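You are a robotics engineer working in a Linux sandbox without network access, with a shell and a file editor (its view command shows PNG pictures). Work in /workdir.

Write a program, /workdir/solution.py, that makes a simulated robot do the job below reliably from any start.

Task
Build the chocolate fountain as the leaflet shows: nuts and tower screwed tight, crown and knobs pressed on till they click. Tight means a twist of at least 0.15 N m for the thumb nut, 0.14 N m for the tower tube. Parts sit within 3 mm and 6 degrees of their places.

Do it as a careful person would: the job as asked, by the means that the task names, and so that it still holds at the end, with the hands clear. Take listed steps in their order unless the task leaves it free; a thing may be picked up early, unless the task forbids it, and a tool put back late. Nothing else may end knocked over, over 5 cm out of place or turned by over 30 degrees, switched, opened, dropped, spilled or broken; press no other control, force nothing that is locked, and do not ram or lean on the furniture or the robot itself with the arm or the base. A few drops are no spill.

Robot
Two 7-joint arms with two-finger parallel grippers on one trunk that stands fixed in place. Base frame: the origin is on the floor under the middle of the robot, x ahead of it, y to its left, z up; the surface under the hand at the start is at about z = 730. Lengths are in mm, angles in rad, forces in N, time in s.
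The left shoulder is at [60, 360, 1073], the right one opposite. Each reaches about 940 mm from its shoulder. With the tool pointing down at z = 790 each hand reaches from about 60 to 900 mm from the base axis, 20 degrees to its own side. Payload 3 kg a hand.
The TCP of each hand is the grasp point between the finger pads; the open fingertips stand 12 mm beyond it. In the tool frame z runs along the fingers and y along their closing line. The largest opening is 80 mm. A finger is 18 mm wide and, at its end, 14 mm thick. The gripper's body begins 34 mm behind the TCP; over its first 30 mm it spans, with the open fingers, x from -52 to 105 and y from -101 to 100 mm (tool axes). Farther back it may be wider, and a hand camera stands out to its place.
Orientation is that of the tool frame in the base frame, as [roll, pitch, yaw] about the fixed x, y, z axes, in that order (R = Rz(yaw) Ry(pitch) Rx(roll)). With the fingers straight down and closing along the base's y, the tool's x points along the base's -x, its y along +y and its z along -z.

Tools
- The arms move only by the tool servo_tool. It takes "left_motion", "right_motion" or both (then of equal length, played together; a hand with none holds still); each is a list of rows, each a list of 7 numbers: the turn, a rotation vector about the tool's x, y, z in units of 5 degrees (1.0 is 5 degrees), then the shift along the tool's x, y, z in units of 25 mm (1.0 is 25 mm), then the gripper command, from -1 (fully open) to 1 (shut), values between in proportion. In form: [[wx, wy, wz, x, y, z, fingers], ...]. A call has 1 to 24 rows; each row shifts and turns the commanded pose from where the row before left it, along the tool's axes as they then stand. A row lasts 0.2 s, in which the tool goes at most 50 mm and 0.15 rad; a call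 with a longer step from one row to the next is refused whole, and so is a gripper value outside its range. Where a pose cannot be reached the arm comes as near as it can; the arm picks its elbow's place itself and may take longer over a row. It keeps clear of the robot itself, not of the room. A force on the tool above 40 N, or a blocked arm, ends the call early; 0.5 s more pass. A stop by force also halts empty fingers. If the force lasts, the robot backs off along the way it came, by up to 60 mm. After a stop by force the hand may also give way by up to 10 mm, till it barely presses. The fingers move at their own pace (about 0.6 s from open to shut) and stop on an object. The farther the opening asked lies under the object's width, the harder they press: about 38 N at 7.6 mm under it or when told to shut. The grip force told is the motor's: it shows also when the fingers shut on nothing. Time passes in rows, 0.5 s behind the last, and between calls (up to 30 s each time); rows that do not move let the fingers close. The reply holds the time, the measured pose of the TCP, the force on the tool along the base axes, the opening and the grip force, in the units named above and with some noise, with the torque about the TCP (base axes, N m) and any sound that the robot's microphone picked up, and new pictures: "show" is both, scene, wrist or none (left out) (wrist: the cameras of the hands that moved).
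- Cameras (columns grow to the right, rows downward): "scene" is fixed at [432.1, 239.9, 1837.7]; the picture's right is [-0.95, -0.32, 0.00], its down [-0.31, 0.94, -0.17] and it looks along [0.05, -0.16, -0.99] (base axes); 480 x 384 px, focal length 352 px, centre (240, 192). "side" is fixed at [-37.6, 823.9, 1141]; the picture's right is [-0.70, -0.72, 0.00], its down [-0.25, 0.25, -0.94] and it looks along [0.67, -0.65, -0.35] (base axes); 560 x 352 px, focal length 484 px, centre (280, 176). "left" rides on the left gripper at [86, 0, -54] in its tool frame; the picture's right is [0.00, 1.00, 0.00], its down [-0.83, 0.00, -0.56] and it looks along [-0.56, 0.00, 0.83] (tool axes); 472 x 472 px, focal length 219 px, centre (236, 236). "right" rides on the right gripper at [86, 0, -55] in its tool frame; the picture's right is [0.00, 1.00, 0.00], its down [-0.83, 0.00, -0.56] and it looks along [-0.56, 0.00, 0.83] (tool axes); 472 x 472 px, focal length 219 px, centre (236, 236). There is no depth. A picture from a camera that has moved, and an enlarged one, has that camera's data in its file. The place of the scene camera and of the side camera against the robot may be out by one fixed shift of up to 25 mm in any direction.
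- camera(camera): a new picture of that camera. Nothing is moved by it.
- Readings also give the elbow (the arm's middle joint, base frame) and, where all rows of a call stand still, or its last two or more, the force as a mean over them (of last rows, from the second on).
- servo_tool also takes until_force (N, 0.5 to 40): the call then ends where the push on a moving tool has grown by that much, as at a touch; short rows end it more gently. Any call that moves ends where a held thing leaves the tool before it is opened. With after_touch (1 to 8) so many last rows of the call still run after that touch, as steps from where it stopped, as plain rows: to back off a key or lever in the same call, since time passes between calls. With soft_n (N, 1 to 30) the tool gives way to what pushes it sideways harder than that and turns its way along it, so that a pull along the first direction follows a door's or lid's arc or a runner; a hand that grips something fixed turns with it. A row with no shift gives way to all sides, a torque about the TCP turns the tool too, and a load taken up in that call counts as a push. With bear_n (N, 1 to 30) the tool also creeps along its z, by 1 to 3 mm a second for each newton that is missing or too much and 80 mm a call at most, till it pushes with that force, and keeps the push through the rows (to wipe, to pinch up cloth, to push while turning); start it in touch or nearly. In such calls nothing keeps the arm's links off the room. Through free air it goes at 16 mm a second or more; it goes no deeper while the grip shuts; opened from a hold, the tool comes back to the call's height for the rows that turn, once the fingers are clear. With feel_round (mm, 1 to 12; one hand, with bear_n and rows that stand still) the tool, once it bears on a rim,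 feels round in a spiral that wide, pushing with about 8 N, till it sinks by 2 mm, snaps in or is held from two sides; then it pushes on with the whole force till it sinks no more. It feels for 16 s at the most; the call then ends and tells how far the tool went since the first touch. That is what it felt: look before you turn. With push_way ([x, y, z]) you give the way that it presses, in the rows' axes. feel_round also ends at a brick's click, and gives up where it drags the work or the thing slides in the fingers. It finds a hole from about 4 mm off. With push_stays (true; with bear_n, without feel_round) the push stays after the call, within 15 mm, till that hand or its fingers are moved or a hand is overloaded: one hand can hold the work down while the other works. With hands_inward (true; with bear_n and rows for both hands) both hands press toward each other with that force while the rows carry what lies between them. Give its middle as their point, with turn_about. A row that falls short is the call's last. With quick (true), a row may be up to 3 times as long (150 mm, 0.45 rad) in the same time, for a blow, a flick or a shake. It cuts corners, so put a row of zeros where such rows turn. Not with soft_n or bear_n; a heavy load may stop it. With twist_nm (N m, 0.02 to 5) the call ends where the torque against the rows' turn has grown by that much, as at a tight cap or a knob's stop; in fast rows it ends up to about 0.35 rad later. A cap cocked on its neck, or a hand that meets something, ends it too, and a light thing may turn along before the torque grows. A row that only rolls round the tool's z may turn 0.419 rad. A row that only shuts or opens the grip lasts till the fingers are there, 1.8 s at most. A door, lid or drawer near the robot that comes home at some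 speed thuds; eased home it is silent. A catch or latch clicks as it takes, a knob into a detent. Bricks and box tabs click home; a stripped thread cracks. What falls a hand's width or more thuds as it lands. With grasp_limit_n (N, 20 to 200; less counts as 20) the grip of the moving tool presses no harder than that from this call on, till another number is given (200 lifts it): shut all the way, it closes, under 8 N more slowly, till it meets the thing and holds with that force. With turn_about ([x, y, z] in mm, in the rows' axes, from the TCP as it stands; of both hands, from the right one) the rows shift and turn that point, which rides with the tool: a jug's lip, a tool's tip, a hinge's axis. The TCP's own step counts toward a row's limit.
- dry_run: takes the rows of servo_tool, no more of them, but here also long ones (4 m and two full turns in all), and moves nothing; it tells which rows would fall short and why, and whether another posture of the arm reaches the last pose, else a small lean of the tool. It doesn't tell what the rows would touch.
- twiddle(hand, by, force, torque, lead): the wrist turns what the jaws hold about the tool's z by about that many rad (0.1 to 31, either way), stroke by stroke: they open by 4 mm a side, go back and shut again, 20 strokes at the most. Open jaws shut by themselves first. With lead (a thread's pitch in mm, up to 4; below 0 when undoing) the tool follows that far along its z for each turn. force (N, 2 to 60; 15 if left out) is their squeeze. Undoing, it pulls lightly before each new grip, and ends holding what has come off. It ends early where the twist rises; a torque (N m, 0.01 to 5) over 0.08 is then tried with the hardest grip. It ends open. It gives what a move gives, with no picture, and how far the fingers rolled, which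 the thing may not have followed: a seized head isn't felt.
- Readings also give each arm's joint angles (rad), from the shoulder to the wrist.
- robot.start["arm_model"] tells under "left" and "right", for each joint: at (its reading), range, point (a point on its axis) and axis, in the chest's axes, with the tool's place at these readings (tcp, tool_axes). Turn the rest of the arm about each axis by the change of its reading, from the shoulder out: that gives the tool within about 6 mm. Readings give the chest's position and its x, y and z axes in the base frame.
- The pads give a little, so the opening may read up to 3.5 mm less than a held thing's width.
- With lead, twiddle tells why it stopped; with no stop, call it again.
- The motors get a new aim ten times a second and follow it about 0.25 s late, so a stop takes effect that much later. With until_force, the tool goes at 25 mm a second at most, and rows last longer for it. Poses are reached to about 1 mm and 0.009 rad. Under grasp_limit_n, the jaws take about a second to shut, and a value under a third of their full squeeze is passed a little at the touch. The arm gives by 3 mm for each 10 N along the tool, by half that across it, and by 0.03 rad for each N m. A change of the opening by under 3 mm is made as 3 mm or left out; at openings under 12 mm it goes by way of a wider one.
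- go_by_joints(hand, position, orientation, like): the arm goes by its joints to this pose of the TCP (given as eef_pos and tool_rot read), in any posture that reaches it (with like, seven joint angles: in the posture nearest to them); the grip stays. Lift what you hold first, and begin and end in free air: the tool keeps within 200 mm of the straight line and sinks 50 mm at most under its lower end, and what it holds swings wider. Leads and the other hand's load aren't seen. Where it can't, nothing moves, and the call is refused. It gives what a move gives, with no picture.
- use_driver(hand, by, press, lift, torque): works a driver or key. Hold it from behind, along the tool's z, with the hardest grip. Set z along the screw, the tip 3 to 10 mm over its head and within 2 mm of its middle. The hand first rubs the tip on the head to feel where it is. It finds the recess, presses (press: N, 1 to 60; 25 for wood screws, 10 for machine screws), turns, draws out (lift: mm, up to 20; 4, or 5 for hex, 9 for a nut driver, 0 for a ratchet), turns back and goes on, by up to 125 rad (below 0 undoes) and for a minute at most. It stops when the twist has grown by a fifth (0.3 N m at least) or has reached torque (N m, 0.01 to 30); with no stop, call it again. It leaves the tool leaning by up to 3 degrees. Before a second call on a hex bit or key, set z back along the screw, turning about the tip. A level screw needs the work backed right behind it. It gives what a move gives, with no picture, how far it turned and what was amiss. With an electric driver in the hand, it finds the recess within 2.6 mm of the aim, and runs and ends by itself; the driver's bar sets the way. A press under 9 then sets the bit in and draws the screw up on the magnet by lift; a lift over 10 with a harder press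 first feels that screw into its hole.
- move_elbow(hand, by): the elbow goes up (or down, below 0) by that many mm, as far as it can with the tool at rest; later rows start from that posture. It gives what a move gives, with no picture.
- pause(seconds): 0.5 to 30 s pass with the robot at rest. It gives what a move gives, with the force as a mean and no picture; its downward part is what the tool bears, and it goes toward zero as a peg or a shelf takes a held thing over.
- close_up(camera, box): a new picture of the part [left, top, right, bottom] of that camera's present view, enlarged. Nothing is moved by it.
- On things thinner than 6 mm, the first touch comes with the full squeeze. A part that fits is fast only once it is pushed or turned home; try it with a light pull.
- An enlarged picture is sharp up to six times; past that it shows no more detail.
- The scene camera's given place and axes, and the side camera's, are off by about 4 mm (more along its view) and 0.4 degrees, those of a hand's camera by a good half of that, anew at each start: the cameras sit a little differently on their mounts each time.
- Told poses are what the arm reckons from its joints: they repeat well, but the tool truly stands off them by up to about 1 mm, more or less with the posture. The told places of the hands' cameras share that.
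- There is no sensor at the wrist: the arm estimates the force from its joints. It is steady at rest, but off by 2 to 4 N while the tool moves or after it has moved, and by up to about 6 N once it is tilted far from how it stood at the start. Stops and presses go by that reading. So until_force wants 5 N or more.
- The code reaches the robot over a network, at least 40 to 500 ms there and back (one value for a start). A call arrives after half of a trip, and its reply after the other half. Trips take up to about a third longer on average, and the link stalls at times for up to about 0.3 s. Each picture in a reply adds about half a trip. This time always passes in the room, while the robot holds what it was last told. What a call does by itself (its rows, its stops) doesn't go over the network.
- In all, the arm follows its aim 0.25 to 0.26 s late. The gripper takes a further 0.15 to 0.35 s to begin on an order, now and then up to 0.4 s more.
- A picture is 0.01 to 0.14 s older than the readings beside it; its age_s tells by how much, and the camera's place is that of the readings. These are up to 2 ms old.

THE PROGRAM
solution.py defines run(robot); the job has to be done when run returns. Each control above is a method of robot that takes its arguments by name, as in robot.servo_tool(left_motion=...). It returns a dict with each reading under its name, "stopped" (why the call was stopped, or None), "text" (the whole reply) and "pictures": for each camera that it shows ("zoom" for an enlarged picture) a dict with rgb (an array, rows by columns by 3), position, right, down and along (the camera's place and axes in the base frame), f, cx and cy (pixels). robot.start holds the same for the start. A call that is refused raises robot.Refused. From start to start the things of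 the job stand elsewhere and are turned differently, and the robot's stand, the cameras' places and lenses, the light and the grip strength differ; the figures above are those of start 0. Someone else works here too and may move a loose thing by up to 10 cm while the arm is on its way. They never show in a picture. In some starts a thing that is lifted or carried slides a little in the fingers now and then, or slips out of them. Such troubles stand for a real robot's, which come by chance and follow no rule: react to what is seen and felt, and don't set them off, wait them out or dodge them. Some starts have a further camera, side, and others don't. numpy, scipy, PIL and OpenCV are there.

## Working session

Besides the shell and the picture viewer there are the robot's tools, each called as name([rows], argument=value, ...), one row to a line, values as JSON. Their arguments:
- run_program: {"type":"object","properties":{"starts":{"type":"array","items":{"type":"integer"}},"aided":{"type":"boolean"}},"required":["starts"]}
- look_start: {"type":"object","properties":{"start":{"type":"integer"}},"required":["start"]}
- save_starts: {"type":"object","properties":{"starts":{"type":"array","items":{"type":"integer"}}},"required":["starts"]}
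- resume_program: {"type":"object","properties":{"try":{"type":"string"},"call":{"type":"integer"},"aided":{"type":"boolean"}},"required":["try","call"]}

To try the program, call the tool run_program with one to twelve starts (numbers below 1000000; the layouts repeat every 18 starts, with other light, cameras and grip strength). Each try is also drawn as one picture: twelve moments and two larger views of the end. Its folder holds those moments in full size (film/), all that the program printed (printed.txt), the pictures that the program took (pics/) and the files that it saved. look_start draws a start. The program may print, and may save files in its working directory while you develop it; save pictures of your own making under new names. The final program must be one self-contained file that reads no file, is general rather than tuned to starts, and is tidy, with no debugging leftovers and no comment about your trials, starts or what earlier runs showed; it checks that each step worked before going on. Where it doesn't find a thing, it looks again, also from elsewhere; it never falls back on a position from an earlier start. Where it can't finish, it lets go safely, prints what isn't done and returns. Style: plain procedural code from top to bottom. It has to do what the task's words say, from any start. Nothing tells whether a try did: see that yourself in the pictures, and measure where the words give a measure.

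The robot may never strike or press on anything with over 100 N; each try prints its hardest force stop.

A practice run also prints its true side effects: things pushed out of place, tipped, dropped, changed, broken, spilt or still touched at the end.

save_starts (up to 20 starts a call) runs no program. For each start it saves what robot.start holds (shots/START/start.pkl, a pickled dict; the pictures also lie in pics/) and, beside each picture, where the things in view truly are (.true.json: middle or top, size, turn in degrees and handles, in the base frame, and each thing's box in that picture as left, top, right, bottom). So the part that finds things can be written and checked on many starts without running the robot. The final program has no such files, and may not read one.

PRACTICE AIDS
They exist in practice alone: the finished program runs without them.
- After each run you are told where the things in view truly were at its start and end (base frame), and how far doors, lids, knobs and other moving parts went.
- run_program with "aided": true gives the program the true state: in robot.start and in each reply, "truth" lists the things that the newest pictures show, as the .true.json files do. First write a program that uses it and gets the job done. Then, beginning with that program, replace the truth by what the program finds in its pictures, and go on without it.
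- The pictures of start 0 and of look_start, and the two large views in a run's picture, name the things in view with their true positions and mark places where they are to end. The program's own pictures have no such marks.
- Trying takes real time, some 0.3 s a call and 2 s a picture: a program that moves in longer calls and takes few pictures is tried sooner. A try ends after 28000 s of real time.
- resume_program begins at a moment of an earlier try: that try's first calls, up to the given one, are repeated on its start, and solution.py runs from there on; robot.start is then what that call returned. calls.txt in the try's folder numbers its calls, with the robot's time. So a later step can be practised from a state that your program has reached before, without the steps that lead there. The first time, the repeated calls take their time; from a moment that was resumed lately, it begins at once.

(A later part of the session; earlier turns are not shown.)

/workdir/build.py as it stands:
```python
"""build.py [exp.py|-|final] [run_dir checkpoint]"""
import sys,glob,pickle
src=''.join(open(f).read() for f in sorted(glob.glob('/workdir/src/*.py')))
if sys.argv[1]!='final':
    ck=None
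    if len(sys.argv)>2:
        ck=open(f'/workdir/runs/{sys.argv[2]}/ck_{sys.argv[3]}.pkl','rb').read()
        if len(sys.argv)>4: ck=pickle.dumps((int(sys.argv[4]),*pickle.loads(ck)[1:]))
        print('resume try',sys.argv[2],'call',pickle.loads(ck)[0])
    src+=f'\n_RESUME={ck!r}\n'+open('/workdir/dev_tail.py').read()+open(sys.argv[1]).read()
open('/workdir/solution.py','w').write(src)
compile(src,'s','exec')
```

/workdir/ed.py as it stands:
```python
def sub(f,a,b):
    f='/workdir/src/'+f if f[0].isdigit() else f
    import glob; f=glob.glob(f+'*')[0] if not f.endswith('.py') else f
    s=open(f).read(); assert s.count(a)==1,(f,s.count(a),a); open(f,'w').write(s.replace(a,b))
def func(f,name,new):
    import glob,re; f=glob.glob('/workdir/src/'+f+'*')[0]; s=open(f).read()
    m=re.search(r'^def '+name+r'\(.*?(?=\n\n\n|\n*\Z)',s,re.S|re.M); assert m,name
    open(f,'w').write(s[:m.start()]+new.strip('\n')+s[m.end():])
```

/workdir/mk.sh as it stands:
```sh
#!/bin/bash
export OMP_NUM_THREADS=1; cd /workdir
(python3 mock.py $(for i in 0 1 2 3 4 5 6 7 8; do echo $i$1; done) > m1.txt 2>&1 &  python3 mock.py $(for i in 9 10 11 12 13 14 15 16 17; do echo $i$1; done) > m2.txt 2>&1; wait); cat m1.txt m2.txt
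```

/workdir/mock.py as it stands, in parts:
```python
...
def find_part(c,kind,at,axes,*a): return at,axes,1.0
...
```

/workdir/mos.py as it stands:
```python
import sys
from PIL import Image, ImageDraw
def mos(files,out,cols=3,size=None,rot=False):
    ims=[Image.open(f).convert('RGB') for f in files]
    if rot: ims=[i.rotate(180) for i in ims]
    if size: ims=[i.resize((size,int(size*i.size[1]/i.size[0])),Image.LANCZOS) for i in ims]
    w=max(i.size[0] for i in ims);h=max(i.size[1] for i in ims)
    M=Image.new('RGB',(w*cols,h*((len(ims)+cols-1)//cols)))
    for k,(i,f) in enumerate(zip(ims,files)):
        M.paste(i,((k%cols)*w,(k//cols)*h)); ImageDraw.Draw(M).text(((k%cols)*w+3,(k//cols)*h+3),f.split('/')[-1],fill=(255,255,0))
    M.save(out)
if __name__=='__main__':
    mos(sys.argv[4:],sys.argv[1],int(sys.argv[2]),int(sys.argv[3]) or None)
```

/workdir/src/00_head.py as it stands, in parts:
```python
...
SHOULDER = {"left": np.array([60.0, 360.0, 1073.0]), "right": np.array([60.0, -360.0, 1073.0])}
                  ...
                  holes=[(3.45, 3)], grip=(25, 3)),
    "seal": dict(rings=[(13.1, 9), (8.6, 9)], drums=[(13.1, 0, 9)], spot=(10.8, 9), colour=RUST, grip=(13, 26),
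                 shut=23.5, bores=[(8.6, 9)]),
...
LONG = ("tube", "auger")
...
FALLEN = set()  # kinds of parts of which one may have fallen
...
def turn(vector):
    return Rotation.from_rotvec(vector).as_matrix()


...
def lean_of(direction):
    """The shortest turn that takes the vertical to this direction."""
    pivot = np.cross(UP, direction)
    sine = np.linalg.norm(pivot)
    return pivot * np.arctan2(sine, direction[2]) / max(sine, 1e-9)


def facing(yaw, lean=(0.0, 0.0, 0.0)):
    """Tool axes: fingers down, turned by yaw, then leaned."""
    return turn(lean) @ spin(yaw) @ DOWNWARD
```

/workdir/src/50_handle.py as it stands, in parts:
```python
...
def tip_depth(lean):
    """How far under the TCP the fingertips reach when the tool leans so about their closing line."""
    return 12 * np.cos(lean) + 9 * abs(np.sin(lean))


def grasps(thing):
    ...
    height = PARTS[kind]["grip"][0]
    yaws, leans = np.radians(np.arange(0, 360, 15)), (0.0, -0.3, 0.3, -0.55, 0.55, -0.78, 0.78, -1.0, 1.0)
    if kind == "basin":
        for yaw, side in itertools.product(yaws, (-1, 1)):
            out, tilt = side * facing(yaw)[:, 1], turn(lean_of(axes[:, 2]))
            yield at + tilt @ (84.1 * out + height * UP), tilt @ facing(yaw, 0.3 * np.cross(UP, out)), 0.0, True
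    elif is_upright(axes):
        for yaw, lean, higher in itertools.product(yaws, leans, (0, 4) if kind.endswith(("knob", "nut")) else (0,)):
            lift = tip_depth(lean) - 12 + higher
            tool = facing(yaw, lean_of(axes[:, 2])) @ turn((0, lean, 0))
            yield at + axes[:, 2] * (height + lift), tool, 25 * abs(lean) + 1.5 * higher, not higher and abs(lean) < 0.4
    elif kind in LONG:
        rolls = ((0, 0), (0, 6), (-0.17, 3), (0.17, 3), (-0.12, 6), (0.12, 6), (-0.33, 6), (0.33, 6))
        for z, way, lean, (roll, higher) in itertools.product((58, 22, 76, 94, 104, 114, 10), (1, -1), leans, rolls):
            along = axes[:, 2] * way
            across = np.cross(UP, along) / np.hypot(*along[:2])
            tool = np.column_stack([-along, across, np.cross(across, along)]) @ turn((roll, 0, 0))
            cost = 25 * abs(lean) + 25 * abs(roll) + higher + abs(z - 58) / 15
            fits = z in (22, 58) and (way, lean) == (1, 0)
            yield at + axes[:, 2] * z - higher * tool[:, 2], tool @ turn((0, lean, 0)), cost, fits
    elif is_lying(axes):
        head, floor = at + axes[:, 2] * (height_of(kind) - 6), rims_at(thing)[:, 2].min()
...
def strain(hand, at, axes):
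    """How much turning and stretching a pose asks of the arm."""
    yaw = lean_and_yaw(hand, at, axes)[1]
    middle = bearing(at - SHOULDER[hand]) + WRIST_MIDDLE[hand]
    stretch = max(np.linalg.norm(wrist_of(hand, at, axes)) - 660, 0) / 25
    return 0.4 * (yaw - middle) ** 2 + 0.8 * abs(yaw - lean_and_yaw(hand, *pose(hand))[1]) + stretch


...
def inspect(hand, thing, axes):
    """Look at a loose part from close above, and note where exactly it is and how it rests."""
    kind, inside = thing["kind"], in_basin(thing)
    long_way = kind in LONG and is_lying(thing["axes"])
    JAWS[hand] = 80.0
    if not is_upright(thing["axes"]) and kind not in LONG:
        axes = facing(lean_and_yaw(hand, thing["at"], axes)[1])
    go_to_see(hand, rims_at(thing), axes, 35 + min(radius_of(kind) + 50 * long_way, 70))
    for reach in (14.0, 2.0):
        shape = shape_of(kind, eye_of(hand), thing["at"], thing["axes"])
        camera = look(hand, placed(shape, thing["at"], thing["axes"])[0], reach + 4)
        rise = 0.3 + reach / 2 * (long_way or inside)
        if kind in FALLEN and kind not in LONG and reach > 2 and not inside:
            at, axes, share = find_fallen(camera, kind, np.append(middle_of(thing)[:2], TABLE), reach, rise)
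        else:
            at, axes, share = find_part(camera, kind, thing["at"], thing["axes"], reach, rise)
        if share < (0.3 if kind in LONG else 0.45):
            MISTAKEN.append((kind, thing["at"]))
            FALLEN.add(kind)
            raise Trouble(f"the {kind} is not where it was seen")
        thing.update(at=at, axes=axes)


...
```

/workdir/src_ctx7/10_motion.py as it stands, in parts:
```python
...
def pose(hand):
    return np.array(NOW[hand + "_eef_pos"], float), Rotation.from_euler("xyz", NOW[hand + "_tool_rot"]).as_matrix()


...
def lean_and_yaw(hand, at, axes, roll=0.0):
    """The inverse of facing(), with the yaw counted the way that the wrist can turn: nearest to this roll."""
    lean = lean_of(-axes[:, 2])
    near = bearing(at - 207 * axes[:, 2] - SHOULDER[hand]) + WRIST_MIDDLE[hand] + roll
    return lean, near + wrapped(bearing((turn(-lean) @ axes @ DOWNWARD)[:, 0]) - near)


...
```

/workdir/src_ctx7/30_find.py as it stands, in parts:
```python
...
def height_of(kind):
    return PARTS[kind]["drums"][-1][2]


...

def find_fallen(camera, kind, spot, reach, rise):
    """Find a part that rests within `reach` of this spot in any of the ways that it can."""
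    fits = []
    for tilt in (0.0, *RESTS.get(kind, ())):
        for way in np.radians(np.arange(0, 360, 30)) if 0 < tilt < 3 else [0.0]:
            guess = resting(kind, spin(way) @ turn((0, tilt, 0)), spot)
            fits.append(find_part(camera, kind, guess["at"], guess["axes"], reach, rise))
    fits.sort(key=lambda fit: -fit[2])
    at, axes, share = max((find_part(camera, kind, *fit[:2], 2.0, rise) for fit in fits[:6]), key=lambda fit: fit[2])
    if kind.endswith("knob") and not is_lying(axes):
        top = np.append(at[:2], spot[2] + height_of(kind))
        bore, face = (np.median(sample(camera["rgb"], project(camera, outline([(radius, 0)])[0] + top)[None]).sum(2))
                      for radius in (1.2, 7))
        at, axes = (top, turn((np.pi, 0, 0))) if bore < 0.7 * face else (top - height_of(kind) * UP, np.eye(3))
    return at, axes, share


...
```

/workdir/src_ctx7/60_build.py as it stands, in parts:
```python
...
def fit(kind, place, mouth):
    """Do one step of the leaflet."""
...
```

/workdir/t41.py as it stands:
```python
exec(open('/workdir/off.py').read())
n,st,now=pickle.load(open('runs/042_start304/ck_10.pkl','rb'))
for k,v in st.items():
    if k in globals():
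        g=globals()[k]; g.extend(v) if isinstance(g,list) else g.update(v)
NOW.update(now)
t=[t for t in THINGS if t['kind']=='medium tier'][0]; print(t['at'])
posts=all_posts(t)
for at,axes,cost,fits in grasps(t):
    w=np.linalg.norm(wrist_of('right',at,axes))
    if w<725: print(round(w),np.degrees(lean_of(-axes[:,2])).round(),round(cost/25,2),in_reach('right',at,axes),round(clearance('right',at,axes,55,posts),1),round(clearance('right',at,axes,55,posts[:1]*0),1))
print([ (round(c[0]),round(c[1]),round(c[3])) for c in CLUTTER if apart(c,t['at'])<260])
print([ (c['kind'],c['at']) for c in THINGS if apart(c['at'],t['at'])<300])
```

```bash
cd /workdir; cat > p13.py <<'EOF'
from ed import *
sub('00',"grip=(13, 26)","grip=(14, 26)")
sub('30','''def find_fallen(''','''def find_either_way(camera, kind, at, axes, reach, rise):
    """Find a long part that lies about so, or end for end."""
    guesses = (at, axes), (at + axes[:, 2] * height_of(kind), axes @ turn((np.pi, 0, 0)))
    return max((find_part(camera, kind, *guess, reach, rise) for guess in guesses), key=lambda fit: fit[2])


def find_fallen(''')
sub('50',"for reach in (14.0, 2.0):","for reach in (14.0, 7.0, 2.0) if long_way else (14.0, 2.0):")
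sub('50','''        if kind in FALLEN and kind not in LONG and reach > 2 and not inside:
''','''        if long_way:
            at, axes, share = find_either_way(camera, kind, thing["at"], thing["axes"], reach, rise)
        elif kind in FALLEN and kind not in LONG and reach > 2 and not inside:
''')
sub('50','''            lift = tip_depth(lean) - 12 + higher
            tool = facing(yaw, lean_of(axes[:, 2])) @ turn((0, lean, 0))
            yield at + axes[:, 2] * (height + lift), tool, 25 * abs(lean) + 1.5 * higher, not higher and abs(lean) < 0.4
''','''            tool = facing(yaw, lean_of(axes[:, 2])) @ turn((0, lean, 0))
            over = axes[:, 2] * (height + tip_depth(lean) - 12 + higher)
            back = 7 * (abs(lean) > 0.7) * tool[:, 2] * (1, 1, 0)
            yield at + over - back, tool, 25 * abs(lean) + 1.5 * higher, not higher and abs(lean) < 0.4
''')
sub('50','''    """How much turning and stretching a pose asks of the arm."""''','''    """How much turning, stretching and reaching across a pose asks of the arm."""''')
sub('50','''    return 0.4 * (yaw - middle) ** 2 + 0.8 * abs(yaw - lean_and_yaw(hand, *pose(hand))[1]) + stretch''','''    across = max(-at[1] * np.sign(SHOULDER[hand][1]) - 200, 0) / 8
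    return 0.4 * (yaw - middle) ** 2 + 0.8 * abs(yaw - lean_and_yaw(hand, *pose(hand))[1]) + stretch + across''')
EOF
python3 p13.py; python3 t41.py | head -24 | grep True; python3 mock.py 16 16 2>&1 | tail -2; ./mk.sh "" | cut -c1-260
```

```text
709 [ -0. -45.   0.] 0.78 True -0.6 -0.6
712 [ -0. -57.   0.] 1.0 True -35.8 -27.8
710 [ 12. -43.   0.] 0.78 True -0.6 -0.6
709 [ 15. -55.   0.] 1.0 True -27.8 -27.8
710 [ 29. -50.   0.] 1.0 True -27.8 -27.8
711 [-29. -50.   0.] 1.0 True 10.7 10.7
710 [-12. -43.   0.] 0.78 True 23.2 26.7
709 [-15. -55.   0.] 1.0 True -7.6 10.7
709 [ -0. -45.   0.] 0.78 True 13.9 26.7
712 [ -0. -57.   0.] 1.0 True -35.8 -13.1
711 [-29. -50.   0.] 1.0 True -27.8 -27.8
710 [-12. -43.   0.] 0.78 True -0.6 -0.6
709 [-15. -55.   0.] 1.0 True -27.8 -27.8
16 14s early seal:r l0.30 r10 | early move seal | tube:r l0.33 r22 | see(tube* +100 0.0) | see(large tier* +80 0.0) | medium tier:r l0.78 r24 | move medium tier
16 15s early seal:r l0.30 r10 | early move seal | tube:r l0.33 r22 | see(tube* +100 0.0) | see(large tier* +80 0.0) | medium tier:r l0.78 r24 | move medium tier
0 19s see(tube* +100 0.0) | medium tier:r l0.30 r16 | white knob:l l0.30 r9
1 18s early red knob:r l0.30 r4 | early move red knob | foot:l l0.30 r9 | move foot | see(foot* +140 0.0) | thumb nut:r l0.30 r13 | thumb nut:r l0.00 r5 | tube:r l0.18 r12 | see(tube* +100 0.0) | see(large tier* +0 0.9) | red knob:l l0.30 r20
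2 16s tube:r l0.18 r16 | move tube | see(tube* +100 0.0)
3 25s early move seal | thumb nut:r l0.30 r40 | move tube | see(tube* +100 0.0) | sleeve:l l0.30 r40
4 20s thumb nut:l l0.30 r5 | see(tube* +100 0.0) | sleeve:l l0.30 r40
5 22s early tube:r l0.05 r-1 | early move tube | see(tube* +100 0.0)
6 16s thumb nut:r l0.30 r19 | see(tube* +100 0.0)
7 19s thumb nut:l l0.30 r18 | see(tube* +100 0.0) | red knob:r l0.30 r40 | white knob:r l0.30 r40
8 24s early move white knob | move tube | see(tube* +100 0.0)
9 17s thumb nut:l l0.30 r15 | move tube | see(tube* +100 0.0) | see(large tier* +80 0.0)
10 23s early tube:r l0.26 r8 | early move tube | see(tube* +100 0.0)
11 18s early tube:l l0.33 r7 | early move tube | see(tube* +100 0.0)
12 18s early tube:l l0.18 r6 | early move tube | see(tube* +100 0.0) | small tier:r l0.30 r40
13 22s move tube | see(tube* +100 0.0)
14 16s seal:r l0.30 r8 | see(tube* +100 0.0) | white knob:r l0.30 r14
15 16s tube:r l0.33 r2 | see(tube* +100 0.0)
16 20s early seal:r l0.30 r10 | early move seal | tube:r l0.33 r22 | see(tube* +100 0.0) | see(large tier* +80 0.0) | medium tier:r l0.78 r24 | move medium tier
17 22s thumb nut:r l0.30 r17 | tube:l l0.33 r14 | see(tube* +100 0.0) | auger:r l0.31 r40 | medium tier:r l0.30 r23
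```

```bash
cd /workdir; python3 build.py final; awk 'length>120' solution.py | wc -l; python3 -m pyflakes solution.py 2>&1 | head; wc -l solution.py; grep -nE 'open\(|pickle|truth|imwrite' solution.py
```

```text
0
python3.13: No module named pyflakes
1780 solution.py
```

run_program(starts=[310,311,312,313,314,315,316,317,318,319,320,322])

```text
start 310: the program ran to its end; ended at 1494 s after 468 calls; force stops 0; side effects: none; picture: runs/043_start310/film.png
truly, at the start (base frame, mm): fountain base middle [489.0, 153.0, 767.0], turned -86.0 degrees; fountain basin middle [388.0, 391.0, 746.0], turned -74.0 degrees; shaft seal middle [456.0, 18.0, 734.0], turned -121.0 degrees; tower foot middle [605.0, 359.0, 741.0], turned -82.0 degrees; auger middle [576.0, -91.0, 814.0], turned -90.0 degrees; large tier middle [593.0, 504.0, 743.0], turned 109.0 degrees; spacer sleeve middle [298.0, 547.0, 737.0], turned -123.0 degrees; medium tier middle [567.0, -241.0, 742.0], turned -99.0 degrees; spacer sleeve middle [402.0, 546.0, 737.0], turned 82.0 degrees; small tier middle [334.0, -239.0, 741.0], turned 59.0 degrees; thumb nut middle [636.0, 102.0, 745.0], turned 9.0 degrees; thumb nut middle [454.0, -43.0, 745.0], turned -74.0 degrees; thumb nut middle [326.0, 125.0, 745.0], turned -173.0 degrees; tower tube middle [515.0, -104.0, 750.0], turned 160.0 degrees; crown middle [450.0, -235.0, 745.0], turned -151.0 degrees; heat knob middle [322.0, -53.0, 739.0], turned 101.0 degrees
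truly, at the end (base frame, mm): fountain base middle [483.0, 153.0, 767.0], turned -88.0 degrees; fountain basin middle [514.0, 156.0, 796.0], turned -88.0 degrees; shaft seal middle [514.0, 155.0, 787.0], turned -119.0 degrees; tower foot middle [526.0, 156.0, 794.0], turned -87.0 degrees; auger middle [514.0, 156.0, 863.0], turned -88.0 degrees; large tier middle [515.0, 156.0, 835.0], turned 112.0 degrees; spacer sleeve middle [515.0, 155.0, 883.0], turned -133.0 degrees; medium tier middle [515.0, 155.0, 864.0], turned -92.0 degrees; spacer sleeve middle [515.0, 155.0, 855.0], turned 87.0 degrees; small tier middle [515.0, 155.0, 893.0], turned 63.0 degrees; thumb nut middle [491.0, 192.0, 802.0], turned -110.0 degrees; thumb nut middle [558.0, 157.0, 802.0], turned -146.0 degrees; thumb nut middle [494.0, 116.0, 802.0], turned 144.0 degrees; tower tube middle [515.0, 155.0, 854.0], turned -102.0 degrees; crown middle [515.0, 155.0, 922.0], turned -116.0 degrees; heat knob middle [399.0, 182.0, 763.0], turned 50.0 degrees
the left camera could not be measured
the left hand did not get where it was sent
The fountain is built.

start 311: the program ran to its end; ended at 1319 s after 431 calls; force stops 0; side effects: none; picture: runs/043_start311/film.png
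truly, at the start (base frame, mm): fountain base middle [627.0, -32.0, 767.0], turned -89.0 degrees; fountain basin middle [496.0, 159.0, 746.0], turned -90.0 degrees; shaft seal middle [435.0, 22.0, 734.0], turned 13.0 degrees; tower foot middle [707.0, 186.0, 741.0], turned -94.0 degrees; auger middle [724.0, -270.0, 814.0], turned -89.0 degrees; large tier middle [636.0, 319.0, 743.0], turned -90.0 degrees; spacer sleeve middle [424.0, 317.0, 737.0], turned 70.0 degrees; medium tier middle [611.0, -411.0, 742.0], turned -93.0 degrees; spacer sleeve middle [514.0, 318.0, 737.0], turned -47.0 degrees; small tier middle [455.0, -434.0, 741.0], turned -83.0 degrees; thumb nut middle [636.0, -236.0, 745.0], turned 16.0 degrees; thumb nut middle [388.0, -231.0, 745.0], turned -10.0 degrees; thumb nut middle [432.0, -171.0, 745.0], turned 138.0 degrees; tower tube middle [756.0, -77.0, 750.0], turned 146.0 degrees; crown middle [765.0, -352.0, 745.0], turned 144.0 degrees; heat knob middle [520.0, -159.0, 739.0], turned 179.0 degrees
truly, at the end (base frame, mm): fountain base middle [627.0, -32.0, 767.0], turned -90.0 degrees; fountain basin middle [658.0, -30.0, 796.0], turned -90.0 degrees; shaft seal middle [657.0, -31.0, 787.0], turned 13.0 degrees; tower foot middle [669.0, -32.0, 794.0], turned -90.0 degrees; auger middle [658.0, -33.0, 863.0], turned -74.0 degrees; large tier middle [658.0, -32.0, 835.0], turned -119.0 degrees; spacer sleeve middle [657.0, -32.0, 855.0], turned 71.0 degrees; medium tier middle [658.0, -32.0, 864.0], turned -76.0 degrees; spacer sleeve middle [658.0, -32.0, 883.0], turned -75.0 degrees; small tier middle [658.0, -32.0, 893.0], turned -67.0 degrees; thumb nut middle [636.0, -70.0, 802.0], turned -10.0 degrees; thumb nut middle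 [635.0, 7.0, 802.0], turned 39.0 degrees; thumb nut middle [702.0, -31.0, 802.0], turned 139.0 degrees; tower tube middle [658.0, -32.0, 854.0], turned 124.0 degrees; crown middle [658.0, -32.0, 922.0], turned 145.0 degrees; heat knob middle [543.0, 0.0, 763.0], turned 107.0 degrees
The fountain is built.

start 312: the program ran to its end; ended at 1690 s after 551 calls; force stops 0; side effects: none; picture: runs/043_start312/film.png
truly, at the start (base frame, mm): fountain base middle [587.0, -34.0, 767.0], turned -94.0 degrees; fountain basin middle [476.0, 163.0, 746.0], turned -91.0 degrees; shaft seal middle [442.0, 29.0, 734.0], turned -180.0 degrees; tower foot middle [668.0, 177.0, 741.0], turned -169.0 degrees; auger middle [686.0, -266.0, 814.0], turned -103.0 degrees; large tier middle [617.0, 332.0, 743.0], turned -88.0 degrees; spacer sleeve middle [432.0, 334.0, 737.0], turned -176.0 degrees; medium tier middle [773.0, -396.0, 742.0], turned -109.0 degrees; spacer sleeve middle [517.0, 311.0, 737.0], turned 92.0 degrees; small tier middle [442.0, -307.0, 741.0], turned -102.0 degrees; thumb nut middle [365.0, -340.0, 745.0], turned 20.0 degrees; thumb nut middle [370.0, 38.0, 745.0], turned -73.0 degrees; thumb nut middle [421.0, -47.0, 745.0], turned 127.0 degrees; tower tube middle [542.0, -290.0, 750.0], turned -79.0 degrees; crown middle [396.0, -127.0, 745.0], turned -46.0 degrees; heat knob middle [522.0, -202.0, 739.0], turned 171.0 degrees
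truly, at the end (base frame, mm): fountain base middle [587.0, -33.0, 767.0], turned -96.0 degrees; fountain basin middle [618.0, -35.0, 796.0], turned -96.0 degrees; shaft seal middle [617.0, -35.0, 787.0], turned 173.0 degrees; tower foot middle [610.0, -45.0, 794.0], turned 143.0 degrees; auger middle [617.0, -35.0, 863.0], turned -91.0 degrees; large tier middle [617.0, -36.0, 835.0], turned -107.0 degrees; spacer sleeve middle [617.0, -36.0, 883.0], turned 172.0 degrees; medium tier middle [617.0, -36.0, 864.0], turned -97.0 degrees; spacer sleeve middle [616.0, -35.0, 855.0], turned 89.0 degrees; small tier middle [617.0, -36.0, 893.0], turned -92.0 degrees; thumb nut middle [591.0, -72.0, 802.0], turned -51.0 degrees; thumb nut middle [661.0, -41.0, 802.0], turned -64.0 degrees; thumb nut middle [600.0, 4.0, 802.0], turned 160.0 degrees; tower tube middle [617.0, -36.0, 854.0], turned -88.0 degrees; crown middle [617.0, -36.0, 922.0], turned -32.0 degrees; heat knob middle [507.0, 8.0, 763.0], turned 122.0 degrees
the right camera could not be measured
the auger does not sit at its place
the auger was not found
the auger was not found
the auger was not found
the auger was not found
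the auger was not found
the auger was not found
The fountain is built.

start 313: the program ran to its end; ended at 1378 s after 408 calls; force stops 0; side effects: none; picture: runs/043_start313/film.png
truly, at the start (base frame, mm): fountain base middle [589.0, -8.0, 767.0], turned 86.0 degrees; fountain basin middle [446.0, 209.0, 746.0], turned -90.0 degrees; shaft seal middle [328.0, 144.0, 734.0], turned 175.0 degrees; tower foot middle [674.0, 161.0, 741.0], turned -110.0 degrees; auger middle [595.0, -258.0, 814.0], turned -65.0 degrees; large tier middle [640.0, 352.0, 743.0], turned 66.0 degrees; spacer sleeve middle [375.0, 363.0, 737.0], turned 107.0 degrees; medium tier middle [498.0, -383.0, 742.0], turned -105.0 degrees; spacer sleeve middle [443.0, 381.0, 737.0], turned 92.0 degrees; small tier middle [353.0, -215.0, 741.0], turned -35.0 degrees; thumb nut middle [403.0, -132.0, 745.0], turned -99.0 degrees; thumb nut middle [408.0, 72.0, 745.0], turned 96.0 degrees; thumb nut middle [429.0, 11.0, 745.0], turned -24.0 degrees; tower tube middle [675.0, -353.0, 750.0], turned -79.0 degrees; crown middle [453.0, -270.0, 745.0], turned -178.0 degrees; heat knob middle [334.0, -319.0, 739.0], turned -88.0 degrees
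truly, at the end (base frame, mm): fountain base middle [586.0, -7.0, 767.0], turned 85.0 degrees; fountain basin middle [555.0, -4.0, 796.0], turned -154.0 degrees; shaft seal middle [555.0, -5.0, 787.0], turned -173.0 degrees; tower foot middle [560.0, -15.0, 794.0], turned -155.0 degrees; auger middle [554.0, -4.0, 863.0], turned -36.0 degrees; large tier middle [555.0, -6.0, 835.0], turned 48.0 degrees; spacer sleeve middle [555.0, -5.0, 855.0], turned 103.0 degrees; medium tier middle [555.0, -6.0, 864.0], turned -78.0 degrees; spacer sleeve middle [554.0, -5.0, 883.0], turned 74.0 degrees; small tier middle [555.0, -5.0, 893.0], turned -22.0 degrees; thumb nut middle [580.0, 31.0, 802.0], turned -155.0 degrees; thumb nut middle [574.0, -45.0, 802.0], turned 161.0 degrees; thumb nut middle [511.0, -1.0, 802.0], turned -86.0 degrees; tower tube middle [555.0, -5.0, 854.0], turned -61.0 degrees; crown middle [555.0, -5.0, 922.0], turned -167.0 degrees; heat knob middle [666.0, -46.0, 763.0], turned -123.0 degrees
The fountain is built.

start 314: the program ran to its end; ended at 1456 s after 441 calls; force stops 0; side effects: none; picture: runs/043_start314/film.png
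truly, at the start (base frame, mm): fountain base middle [579.0, 56.0, 767.0], turned -92.0 degrees; fountain basin middle [508.0, 251.0, 746.0], turned -91.0 degrees; shaft seal middle [637.0, 216.0, 734.0], turned 12.0 degrees; tower foot middle [726.0, 258.0, 741.0], turned -17.0 degrees; auger middle [701.0, -157.0, 814.0], turned -88.0 degrees; large tier middle [731.0, 399.0, 743.0], turned -97.0 degrees; spacer sleeve middle [369.0, 182.0, 737.0], turned -12.0 degrees; medium tier middle [626.0, -290.0, 742.0], turned -88.0 degrees; spacer sleeve middle [467.0, 427.0, 737.0], turned -178.0 degrees; small tier middle [435.0, -294.0, 741.0], turned 115.0 degrees; thumb nut middle [351.0, -98.0, 745.0], turned 17.0 degrees; thumb nut middle [383.0, -35.0, 745.0], turned 126.0 degrees; thumb nut middle [492.0, -72.0, 745.0], turned -111.0 degrees; tower tube middle [635.0, -173.0, 750.0], turned 169.0 degrees; crown middle [560.0, -160.0, 745.0], turned 92.0 degrees; heat knob middle [450.0, -176.0, 739.0], turned 94.0 degrees
truly, at the end (base frame, mm): fountain base middle [577.0, 57.0, 767.0], turned -93.0 degrees; fountain basin middle [608.0, 56.0, 796.0], turned -93.0 degrees; shaft seal middle [609.0, 56.0, 787.0], turned 12.0 degrees; tower foot middle [603.0, 65.0, 794.0], turned 27.0 degrees; auger middle [607.0, 54.0, 863.0], turned -84.0 degrees; large tier middle [608.0, 56.0, 835.0], turned -114.0 degrees; spacer sleeve middle [608.0, 56.0, 855.0], turned -14.0 degrees; medium tier middle [608.0, 56.0, 864.0], turned -54.0 degrees; spacer sleeve middle [608.0, 56.0, 883.0], turned 179.0 degrees; small tier middle [608.0, 56.0, 893.0], turned 143.0 degrees; thumb nut middle [588.0, 94.0, 802.0], turned 72.0 degrees; thumb nut middle [652.0, 53.0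, 802.0], turned 136.0 degrees; thumb nut middle [584.0, 18.0, 802.0], turned -120.0 degrees; tower tube middle [608.0, 56.0, 854.0], turned 109.0 degrees; crown middle [608.0, 56.0, 922.0], turned 105.0 degrees; heat knob middle [496.0, 93.0, 763.0], turned 45.0 degrees
The fountain is built.

start 315: the program ran to its end; ended at 1365 s after 432 calls; force stops 0; side effects: none; picture: runs/043_start315/film.png
truly, at the start (base frame, mm): fountain base middle [685.0, -1.0, 767.0], turned -90.0 degrees; fountain basin middle [542.0, 235.0, 746.0], turned -4.0 degrees; shaft seal middle [679.0, 262.0, 734.0], turned -3.0 degrees; tower foot middle [811.0, 230.0, 741.0], turned -114.0 degrees; auger middle [776.0, -241.0, 814.0], turned -90.0 degrees; large tier middle [751.0, 373.0, 743.0], turned -95.0 degrees; spacer sleeve middle [535.0, 390.0, 737.0], turned 140.0 degrees; medium tier middle [587.0, -251.0, 742.0], turned -178.0 degrees; spacer sleeve middle [618.0, 371.0, 737.0], turned -159.0 degrees; small tier middle [604.0, -384.0, 741.0], turned -173.0 degrees; thumb nut middle [840.0, 118.0, 745.0], turned 56.0 degrees; thumb nut middle [583.0, -162.0, 745.0], turned -19.0 degrees; thumb nut middle [499.0, 104.0, 745.0], turned -162.0 degrees; tower tube middle [728.0, 166.0, 750.0], turned 40.0 degrees; crown middle [725.0, -357.0, 745.0], turned -39.0 degrees; heat knob middle [505.0, -13.0, 739.0], turned -110.0 degrees
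truly, at the end (base frame, mm): fountain base middle [685.0, 0.0, 767.0], turned -91.0 degrees; fountain basin middle [716.0, -2.0, 796.0], turned 30.0 degrees; shaft seal middle [716.0, -1.0, 787.0], turned -2.0 degrees; tower foot middle [727.0, -2.0, 794.0], turned -91.0 degrees; auger middle [716.0, -1.0, 863.0], turned -81.0 degrees; large tier middle [717.0, -2.0, 835.0], turned -110.0 degrees; spacer sleeve middle [716.0, -1.0, 855.0], turned 140.0 degrees; medium tier middle [717.0, -2.0, 864.0], turned -162.0 degrees; spacer sleeve middle [716.0, -2.0, 883.0], turned -174.0 degrees; small tier middle [716.0, -1.0, 893.0], turned -172.0 degrees; thumb nut middle [694.0, -39.0, 802.0], turned 38.0 degrees; thumb nut middle [694.0, 38.0, 802.0], turned 39.0 degrees; thumb nut middle [760.0, -1.0, 802.0], turned 169.0 degrees; tower tube middle [716.0, -2.0, 854.0], turned 16.0 degrees; crown middle [716.0, -2.0, 922.0], turned -38.0 degrees; heat knob middle [602.0, 32.0, 763.0], turned -169.0 degrees
The fountain is built.

start 316: the program ran to its end; ended at 1341 s after 425 calls; force stops 0; side effects: none; picture: runs/043_start316/film.png
truly, at the start (base frame, mm): fountain base middle [501.0, -13.0, 767.0], turned -91.0 degrees; fountain basin middle [401.0, 225.0, 746.0], turned 0.0 degrees; shaft seal middle [670.0, -111.0, 734.0], turned 33.0 degrees; tower foot middle [588.0, 169.0, 741.0], turned -17.0 degrees; auger middle [685.0, -270.0, 814.0], turned -79.0 degrees; large tier middle [566.0, 365.0, 743.0], turned -91.0 degrees; spacer sleeve middle [422.0, 414.0, 737.0], turned -12.0 degrees; medium tier middle [525.0, -359.0, 742.0], turned 10.0 degrees; spacer sleeve middle [678.0, 323.0, 737.0], turned -9.0 degrees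; small tier middle [392.0, -282.0, 741.0], turned -28.0 degrees; thumb nut middle [414.0, -136.0, 745.0], turned -79.0 degrees; thumb nut middle [361.0, -171.0, 745.0], turned 151.0 degrees; thumb nut middle [328.0, 1.0, 745.0], turned 13.0 degrees; tower tube middle [710.0, 17.0, 750.0], turned 113.0 degrees; crown middle [535.0, -249.0, 745.0], turned -133.0 degrees; heat knob middle [378.0, 105.0, 739.0], turned 10.0 degrees
truly, at the end (base frame, mm): fountain base middle [500.0, -13.0, 767.0], turned -92.0 degrees; fountain basin middle [531.0, -12.0, 796.0], turned -92.0 degrees; shaft seal middle [531.0, -13.0, 787.0], turned 59.0 degrees; tower foot middle [526.0, -3.0, 794.0], turned 29.0 degrees; auger middle [531.0, -14.0, 863.0], turned -53.0 degrees; large tier middle [531.0, -14.0, 835.0], turned -122.0 degrees; spacer sleeve middle [531.0, -13.0, 855.0], turned -14.0 degrees; medium tier middle [531.0, -13.0, 864.0], turned 40.0 degrees; spacer sleeve middle [531.0, -13.0, 883.0], turned -40.0 degrees; small tier middle [531.0, -14.0, 893.0], turned 0.0 degrees; thumb nut middle [510.0, 25.0, 802.0], turned -14.0 degrees; thumb nut middle [508.0, -51.0, 802.0], turned 47.0 degrees; thumb nut middle [575.0, -15.0, 802.0], turned 27.0 degrees; tower tube middle [531.0, -13.0, 854.0], turned -90.0 degrees; crown middle [531.0, -13.0, 922.0], turned -134.0 degrees; heat knob middle [418.0, 22.0, 763.0], turned 24.0 degrees
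The fountain is built.

start 317: the program ran to its end; ended at 1452 s after 482 calls; force stops 0; side effects: none; picture: runs/043_start317/film.png
truly, at the start (base frame, mm): fountain base middle [609.0, 118.0, 767.0], turned -90.0 degrees; fountain basin middle [546.0, 359.0, 746.0], turned -90.0 degrees; shaft seal middle [421.0, 359.0, 734.0], turned 38.0 degrees; tower foot middle [731.0, 282.0, 741.0], turned -105.0 degrees; auger middle [767.0, -52.0, 814.0], turned -91.0 degrees; large tier middle [685.0, 526.0, 743.0], turned -88.0 degrees; spacer sleeve middle [449.0, 535.0, 737.0], turned -60.0 degrees; medium tier middle [691.0, -200.0, 742.0], turned -34.0 degrees; spacer sleeve middle [552.0, 499.0, 737.0], turned 71.0 degrees; small tier middle [524.0, -235.0, 741.0], turned -84.0 degrees; thumb nut middle [493.0, 232.0, 745.0], turned -49.0 degrees; thumb nut middle [452.0, 56.0, 745.0], turned 36.0 degrees; thumb nut middle [426.0, -145.0, 745.0], turned -41.0 degrees; tower tube middle [844.0, 109.0, 750.0], turned -15.0 degrees; crown middle [548.0, -104.0, 745.0], turned 179.0 degrees; heat knob middle [616.0, -102.0, 739.0], turned 21.0 degrees
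truly, at the end (base frame, mm): fountain base middle [608.0, 118.0, 767.0], turned -91.0 degrees; fountain basin middle [639.0, 116.0, 796.0], turned -91.0 degrees; shaft seal middle [639.0, 117.0, 787.0], turned 32.0 degrees; tower foot middle [651.0, 117.0, 794.0], turned -91.0 degrees; auger middle [639.0, 116.0, 863.0], turned -96.0 degrees; large tier middle [639.0, 117.0, 835.0], turned -84.0 degrees; spacer sleeve middle [640.0, 117.0, 883.0], turned -75.0 degrees; medium tier middle [639.0, 117.0, 864.0], turned -4.0 degrees; spacer sleeve middle [639.0, 117.0, 855.0], turned 72.0 degrees; small tier middle [640.0, 117.0, 893.0], turned -53.0 degrees; thumb nut middle [616.0, 79.0, 802.0], turned 135.0 degrees; thumb nut middle [683.0, 117.0, 802.0], turned -29.0 degrees; thumb nut middle [617.0, 156.0, 802.0], turned -13.0 degrees; tower tube middle [639.0, 117.0, 854.0], turned 91.0 degrees; crown middle [639.0, 117.0, 922.0], turned 179.0 degrees; heat knob middle [525.0, 151.0, 763.0], turned -24.0 degrees
the left hand did not get where it was sent
the large tier could not be lifted
The fountain is built.

start 318: the program ran to its end; ended at 1377 s after 437 calls; force stops 0; side effects: none; picture: runs/043_start318/film.png
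truly, at the start (base frame, mm): fountain base middle [512.0, 25.0, 767.0], turned -84.0 degrees; fountain basin middle [414.0, 268.0, 746.0], turned -177.0 degrees; shaft seal middle [673.0, 127.0, 734.0], turned -41.0 degrees; tower foot middle [584.0, 242.0, 741.0], turned -126.0 degrees; auger middle [630.0, -204.0, 814.0], turned -84.0 degrees; large tier middle [586.0, 419.0, 743.0], turned -90.0 degrees; spacer sleeve middle [374.0, 420.0, 737.0], turned -143.0 degrees; medium tier middle [538.0, -337.0, 742.0], turned -1.0 degrees; spacer sleeve middle [474.0, 431.0, 737.0], turned 31.0 degrees; small tier middle [341.0, -327.0, 741.0], turned -9.0 degrees; thumb nut middle [421.0, -254.0, 745.0], turned 132.0 degrees; thumb nut middle [333.0, -24.0, 745.0], turned -91.0 degrees; thumb nut middle [730.0, -219.0, 745.0], turned -35.0 degrees; tower tube middle [681.0, -94.0, 750.0], turned -10.0 degrees; crown middle [406.0, -131.0, 745.0], turned -70.0 degrees; heat knob middle [352.0, 22.0, 739.0], turned -82.0 degrees
truly, at the end (base frame, mm): fountain base middle [512.0, 25.0, 767.0], turned -84.0 degrees; fountain basin middle [543.0, 27.0, 796.0], turned 156.0 degrees; shaft seal middle [543.0, 28.0, 787.0], turned -35.0 degrees; tower foot middle [553.0, 30.0, 794.0], turned -83.0 degrees; auger middle [542.0, 27.0, 863.0], turned -96.0 degrees; large tier middle [542.0, 28.0, 835.0], turned -109.0 degrees; spacer sleeve middle [542.0, 28.0, 855.0], turned -148.0 degrees; medium tier middle [543.0, 29.0, 864.0], turned 23.0 degrees; spacer sleeve middle [542.0, 29.0, 883.0], turned 8.0 degrees; small tier middle [542.0, 29.0, 893.0], turned 13.0 degrees; thumb nut middle [516.0, 64.0, 802.0], turned 152.0 degrees; thumb nut middle [586.0, 33.0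, 802.0], turned -39.0 degrees; thumb nut middle [525.0, -12.0, 802.0], turned -85.0 degrees; tower tube middle [542.0, 29.0, 854.0], turned 52.0 degrees; crown middle [542.0, 29.0, 922.0], turned -63.0 degrees; heat knob middle [426.0, 48.0, 763.0], turned -134.0 degrees
the fingers met something on their way to the tube
The fountain is built.

start 319: the program ran to its end; ended at 1447 s after 446 calls; force stops 0; side effects: none; picture: runs/043_start319/film.png
truly, at the start (base frame, mm): fountain base middle [628.0, 94.0, 767.0], turned -89.0 degrees; fountain basin middle [481.0, 290.0, 746.0], turned -86.0 degrees; shaft seal middle [727.0, 363.0, 734.0], turned -36.0 degrees; tower foot middle [724.0, 276.0, 741.0], turned -91.0 degrees; auger middle [661.0, -129.0, 814.0], turned -100.0 degrees; large tier middle [633.0, 475.0, 743.0], turned -88.0 degrees; spacer sleeve middle [397.0, 441.0, 737.0], turned 117.0 degrees; medium tier middle [676.0, -278.0, 742.0], turned 26.0 degrees; spacer sleeve middle [503.0, 464.0, 737.0], turned 143.0 degrees; small tier middle [526.0, -258.0, 741.0], turned 13.0 degrees; thumb nut middle [515.0, -151.0, 745.0], turned 123.0 degrees; thumb nut middle [751.0, -142.0, 745.0], turned 122.0 degrees; thumb nut middle [407.0, -275.0, 745.0], turned -34.0 degrees; tower tube middle [604.0, -134.0, 750.0], turned -162.0 degrees; crown middle [435.0, -100.0, 745.0], turned 95.0 degrees; heat knob middle [499.0, -73.0, 739.0], turned -60.0 degrees
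truly, at the end (base frame, mm): fountain base middle [627.0, 93.0, 767.0], turned -89.0 degrees; fountain basin middle [658.0, 92.0, 796.0], turned -89.0 degrees; shaft seal middle [658.0, 93.0, 787.0], turned -30.0 degrees; tower foot middle [669.0, 93.0, 794.0], turned -88.0 degrees; auger middle [658.0, 93.0, 863.0], turned -100.0 degrees; large tier middle [658.0, 94.0, 835.0], turned -101.0 degrees; spacer sleeve middle [658.0, 93.0, 855.0], turned 105.0 degrees; medium tier middle [658.0, 93.0, 864.0], turned 28.0 degrees; spacer sleeve middle [658.0, 94.0, 883.0], turned 119.0 degrees; small tier middle [658.0, 93.0, 893.0], turned 31.0 degrees; thumb nut middle [702.0, 94.0, 802.0], turned 140.0 degrees; thumb nut middle [637.0, 55.0, 802.0], turned 117.0 degrees; thumb nut middle [636.0, 131.0, 802.0], turned 40.0 degrees; tower tube middle [658.0, 93.0, 854.0], turned 108.0 degrees; crown middle [658.0, 93.0, 922.0], turned 102.0 degrees; heat knob middle [544.0, 124.0, 763.0], turned -117.0 degrees
The fountain is built.

start 320: the program ran to its end; ended at 1582 s after 449 calls; force stops 0; side effects: none; picture: runs/043_start320/film.png
truly, at the start (base frame, mm): fountain base middle [606.0, 12.0, 767.0], turned -86.0 degrees; fountain basin middle [546.0, 209.0, 746.0], turned -90.0 degrees; shaft seal middle [814.0, -20.0, 734.0], turned 38.0 degrees; tower foot middle [718.0, 217.0, 741.0], turned 36.0 degrees; auger middle [691.0, -242.0, 814.0], turned -99.0 degrees; large tier middle [722.0, 380.0, 743.0], turned -93.0 degrees; spacer sleeve middle [422.0, 166.0, 737.0], turned 91.0 degrees; medium tier middle [753.0, -344.0, 742.0], turned -91.0 degrees; spacer sleeve middle [504.0, 372.0, 737.0], turned -35.0 degrees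; small tier middle [622.0, -365.0, 741.0], turned -33.0 degrees; thumb nut middle [456.0, 89.0, 745.0], turned 74.0 degrees; thumb nut middle [615.0, -265.0, 745.0], turned 71.0 degrees; thumb nut middle [796.0, -187.0, 745.0], turned -69.0 degrees; tower tube middle [420.0, -182.0, 750.0], turned -141.0 degrees; crown middle [415.0, -74.0, 745.0], turned 42.0 degrees; heat knob middle [472.0, -277.0, 739.0], turned -121.0 degrees
truly, at the end (base frame, mm): fountain base middle [605.0, 11.0, 767.0], turned -86.0 degrees; fountain basin middle [636.0, 14.0, 796.0], turned -86.0 degrees; shaft seal middle [636.0, 13.0, 787.0], turned 4.0 degrees; tower foot middle [631.0, 23.0, 794.0], turned 34.0 degrees; auger middle [636.0, 13.0, 863.0], turned -83.0 degrees; large tier middle [637.0, 13.0, 835.0], turned -119.0 degrees; spacer sleeve middle [638.0, 14.0, 855.0], turned 80.0 degrees; medium tier middle [637.0, 13.0, 864.0], turned -72.0 degrees; spacer sleeve middle [637.0, 13.0, 883.0], turned -61.0 degrees; small tier middle [637.0, 13.0, 893.0], turned -14.0 degrees; thumb nut middle [680.0, 16.0, 802.0], turned 46.0 degrees; thumb nut middle [612.0, 49.0, 802.0], turned 126.0 degrees; thumb nut middle [617.0, -27.0, 802.0], turned -54.0 degrees; tower tube middle [637.0, 13.0, 854.0], turned 119.0 degrees; crown middle [637.0, 13.0, 922.0], turned 47.0 degrees; heat knob middle [520.0, 37.0, 763.0], turned -162.0 degrees
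the fingers met something on their way to the basin
The fountain is built.

start 322: the program ran to its end; ended at 1345 s after 428 calls; force stops 0; side effects: none; picture: runs/043_start322/film.png
truly, at the start (base frame, mm): fountain base middle [682.0, -5.0, 767.0], turned -84.0 degrees; fountain basin middle [596.0, 209.0, 746.0], turned -90.0 degrees; shaft seal middle [848.0, -115.0, 734.0], turned 25.0 degrees; tower foot middle [764.0, 155.0, 741.0], turned 87.0 degrees; auger middle [713.0, -234.0, 813.0], turned -114.0 degrees; large tier middle [810.0, 303.0, 743.0], turned -94.0 degrees; spacer sleeve middle [514.0, 384.0, 737.0], turned 106.0 degrees; medium tier middle [943.0, -349.0, 742.0], turned -3.0 degrees; spacer sleeve middle [683.0, 370.0, 737.0], turned 71.0 degrees; small tier middle [694.0, -339.0, 741.0], turned -178.0 degrees; thumb nut middle [479.0, 89.0, 745.0], turned 22.0 degrees; thumb nut middle [560.0, -231.0, 745.0], turned -102.0 degrees; thumb nut middle [508.0, -237.0, 745.0], turned 179.0 degrees; tower tube middle [659.0, -181.0, 754.0], turned -132.0 degrees; crown middle [516.0, -361.0, 745.0], turned 80.0 degrees; heat knob middle [547.0, -134.0, 739.0], turned 37.0 degrees
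truly, at the end (base frame, mm): fountain base middle [680.0, -5.0, 767.0], turned -85.0 degrees; fountain basin middle [711.0, -4.0, 796.0], turned -85.0 degrees; shaft seal middle [711.0, -3.0, 787.0], turned -13.0 degrees; tower foot middle [706.0, -13.0, 794.0], turned 155.0 degrees; auger middle [711.0, -2.0, 863.0], turned -93.0 degrees; large tier middle [711.0, -2.0, 835.0], turned -103.0 degrees; spacer sleeve middle [711.0, -3.0, 855.0], turned 96.0 degrees; medium tier middle [711.0, -3.0, 864.0], turned -57.0 degrees; spacer sleeve middle [711.0, -3.0, 883.0], turned 62.0 degrees; small tier middle [711.0, -3.0, 893.0], turned -157.0 degrees; thumb nut middle [755.0, 2.0, 802.0], turned 44.0 degrees; thumb nut middle [693.0, -42.0, 802.0], turned -153.0 degrees; thumb nut middle [686.0, 34.0, 802.0], turned -103.0 degrees; tower tube middle [711.0, -3.0, 854.0], turned -101.0 degrees; crown middle [711.0, -3.0, 922.0], turned 85.0 degrees; heat knob middle [595.0, 20.0, 763.0], turned -17.0 degrees
The fountain is built.
```

```bash
cd /workdir; ls runs/043_start312 runs/043_start312/pics | head -12; ls runs/043_start312/pics | wc -l; sed -n '255,345p' runs/043_start312/calls.txt | cut -c1-90 | paste - - - | column -t | cut -c1-220
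```

```text
runs/043_start312:
calls.txt
film
film.png
pics
printed.txt
solution.py

runs/043_start312/pics:
000_left.json
000_left.png
000_right.json
474bash: column: command not found
```

```bash
cd /workdir; head -3 runs/043_start312/calls.txt; ls runs/043_start312/pics | grep png | tr '\n' ' ' | sed 's/.png//g; s/_zoom/z/g; s/_left/l/g; s/_right/r/g' | cut -c1-1500; echo; awk '{print $1,$2,$3,$4,$5}' runs/043_start312/calls.txt | sed -n '236,300p' | tr '\n' '|' | cut -c1-2500
```

```text
1 1.8 s servo_tool
2 3.2 s servo_tool
3 4.9 s servo_tool
000l 000r 000_scene 000_side 001l 001r 002l 002r 003l 003r 006z 007z 008z 009z 010z 011z 012z 013z 019z 021z 024z 026z 030z 033z 035l 035r 037l 037r 038l 038r 041z 042z 043z 044z 045z 046z 047z 048z 053z 056z 059z 061z 065z 066z 075z 076z 078z 083z 088z 089z 099z 100z 102z 107z 110z 111z 121z 122z 125z 129z 133z 134z 141z 142z 145z 168z 169z 176z 177z 179z 201z 202z 210z 211z 213z 235z 236z 237z 245z 247z 256z 257z 259z 274z 275z 286z 287z 289z 296z 298z 300z 304z 306z 307l 307r 308l 308r 309l 309r 311z 312z 313z 314z 315z 316z 317z 318z 322z 324z 325l 325r 326l 326r 327l 327r 330z 331z 332z 333z 334z 335z 336z 337z 341z 343z 344l 344r 345l 345r 346l 346r 348z 349z 350z 351z 352z 353z 354z 355z 360z 364z 365l 365r 366l 366r 367l 367r 369z 370z 371z 372z 373z 374z 375z 376z 381z 383z 384l 384r 385l 385r 386l 386r 388z 389z 390z 391z 392z 393z 394z 395z 399z 401z 402l 402r 403l 403r 404l 404r 406z 407z 408z 409z 410z 411z 412z 413z 418z 420z 424z 425z 433z 434z 436z 443z 446z 447z 454z 455z 457z 464z 468z 469z 476z 477z 479z 484z 488z 489z 496z 497z 499z 504z 508z 509z 518z 519z 521z 526z 529z 530z 538z 539z 541z 547z 550z 551z 559z 560z 562z 574z 577z 578z 586z 587z 589z 599z 

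236 1051.7 s dry_run |237 1053.7 s servo_tool |238 1058.0 s go_by_joints |239 1060.8 s servo_tool |240 1062.1 s servo_tool |241 1063.7 s servo_tool |242 1065.0 s servo_tool |243 1066.4 s servo_tool |244 1069.1 s servo_tool |245 1069.3 s close_up |246 1069.8 s close_up |247 1073.1 s servo_tool |248 1073.2 s close_up |249 1075.3 s servo_tool |250 1080.8 s servo_tool |251 1086.2 s servo_tool |252 1091.0 s servo_tool |253 1092.2 s servo_tool |254 1093.3 s servo_tool |255 1093.4 s close_up |256 1095.8 s servo_tool |257 1096.0 s close_up |258 1099.0 s servo_tool |259 1099.2 s close_up |260 1103.2 s servo_tool |261 1107.2 s servo_tool |262 1107.4 s close_up |263 1110.4 s servo_tool |264 1110.6 s close_up |265 1113.5 s servo_tool |266 1114.9 s servo_tool |267 1116.6 s servo_tool |268 1118.2 s servo_tool |269 1118.3 s close_up |270 1118.5 s close_up |271 1118.8 s close_up |272 1119.0 s close_up |273 1119.2 s close_up |274 1119.3 s close_up |275 1119.6 s close_up |276 1119.8 s close_up |277 1146.8 s servo_tool |278 1149.3 s servo_tool |279 1153.4 s servo_tool |280 1153.5 s close_up |281 1156.6 s servo_tool |282 1156.7 s close_up |283 1159.3 s servo_tool |284 1161.5 s servo_tool |285 1163.8 s servo_tool |286 1166.0 s servo_tool |287 1166.1 s close_up |288 1166.3 s close_up |289 1166.5 s close_up |290 1166.7 s close_up |291 1166.9 s close_up |292 1167.2 s close_up |293 1167.3 s close_up |294 1167.5 s close_up |295 1201.2 s servo_tool |296 1204.1 s servo_tool |297 1208.1 s servo_tool |298 1208.3 s close_up |299 1211.3 s servo_tool |300 1211.4 s close_up |
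```

```bash
cd /workdir/runs/043_start312/pics; python3 ../../../mos.py ../../../v/a.png 4 330 29[68]_zoom.png 30[046]_zoom.png 32[24]_zoom.png 34[13]_zoom.png 360_zoom.png 418_zoom.png 420_zoom.png
```

```text
(no output)
```

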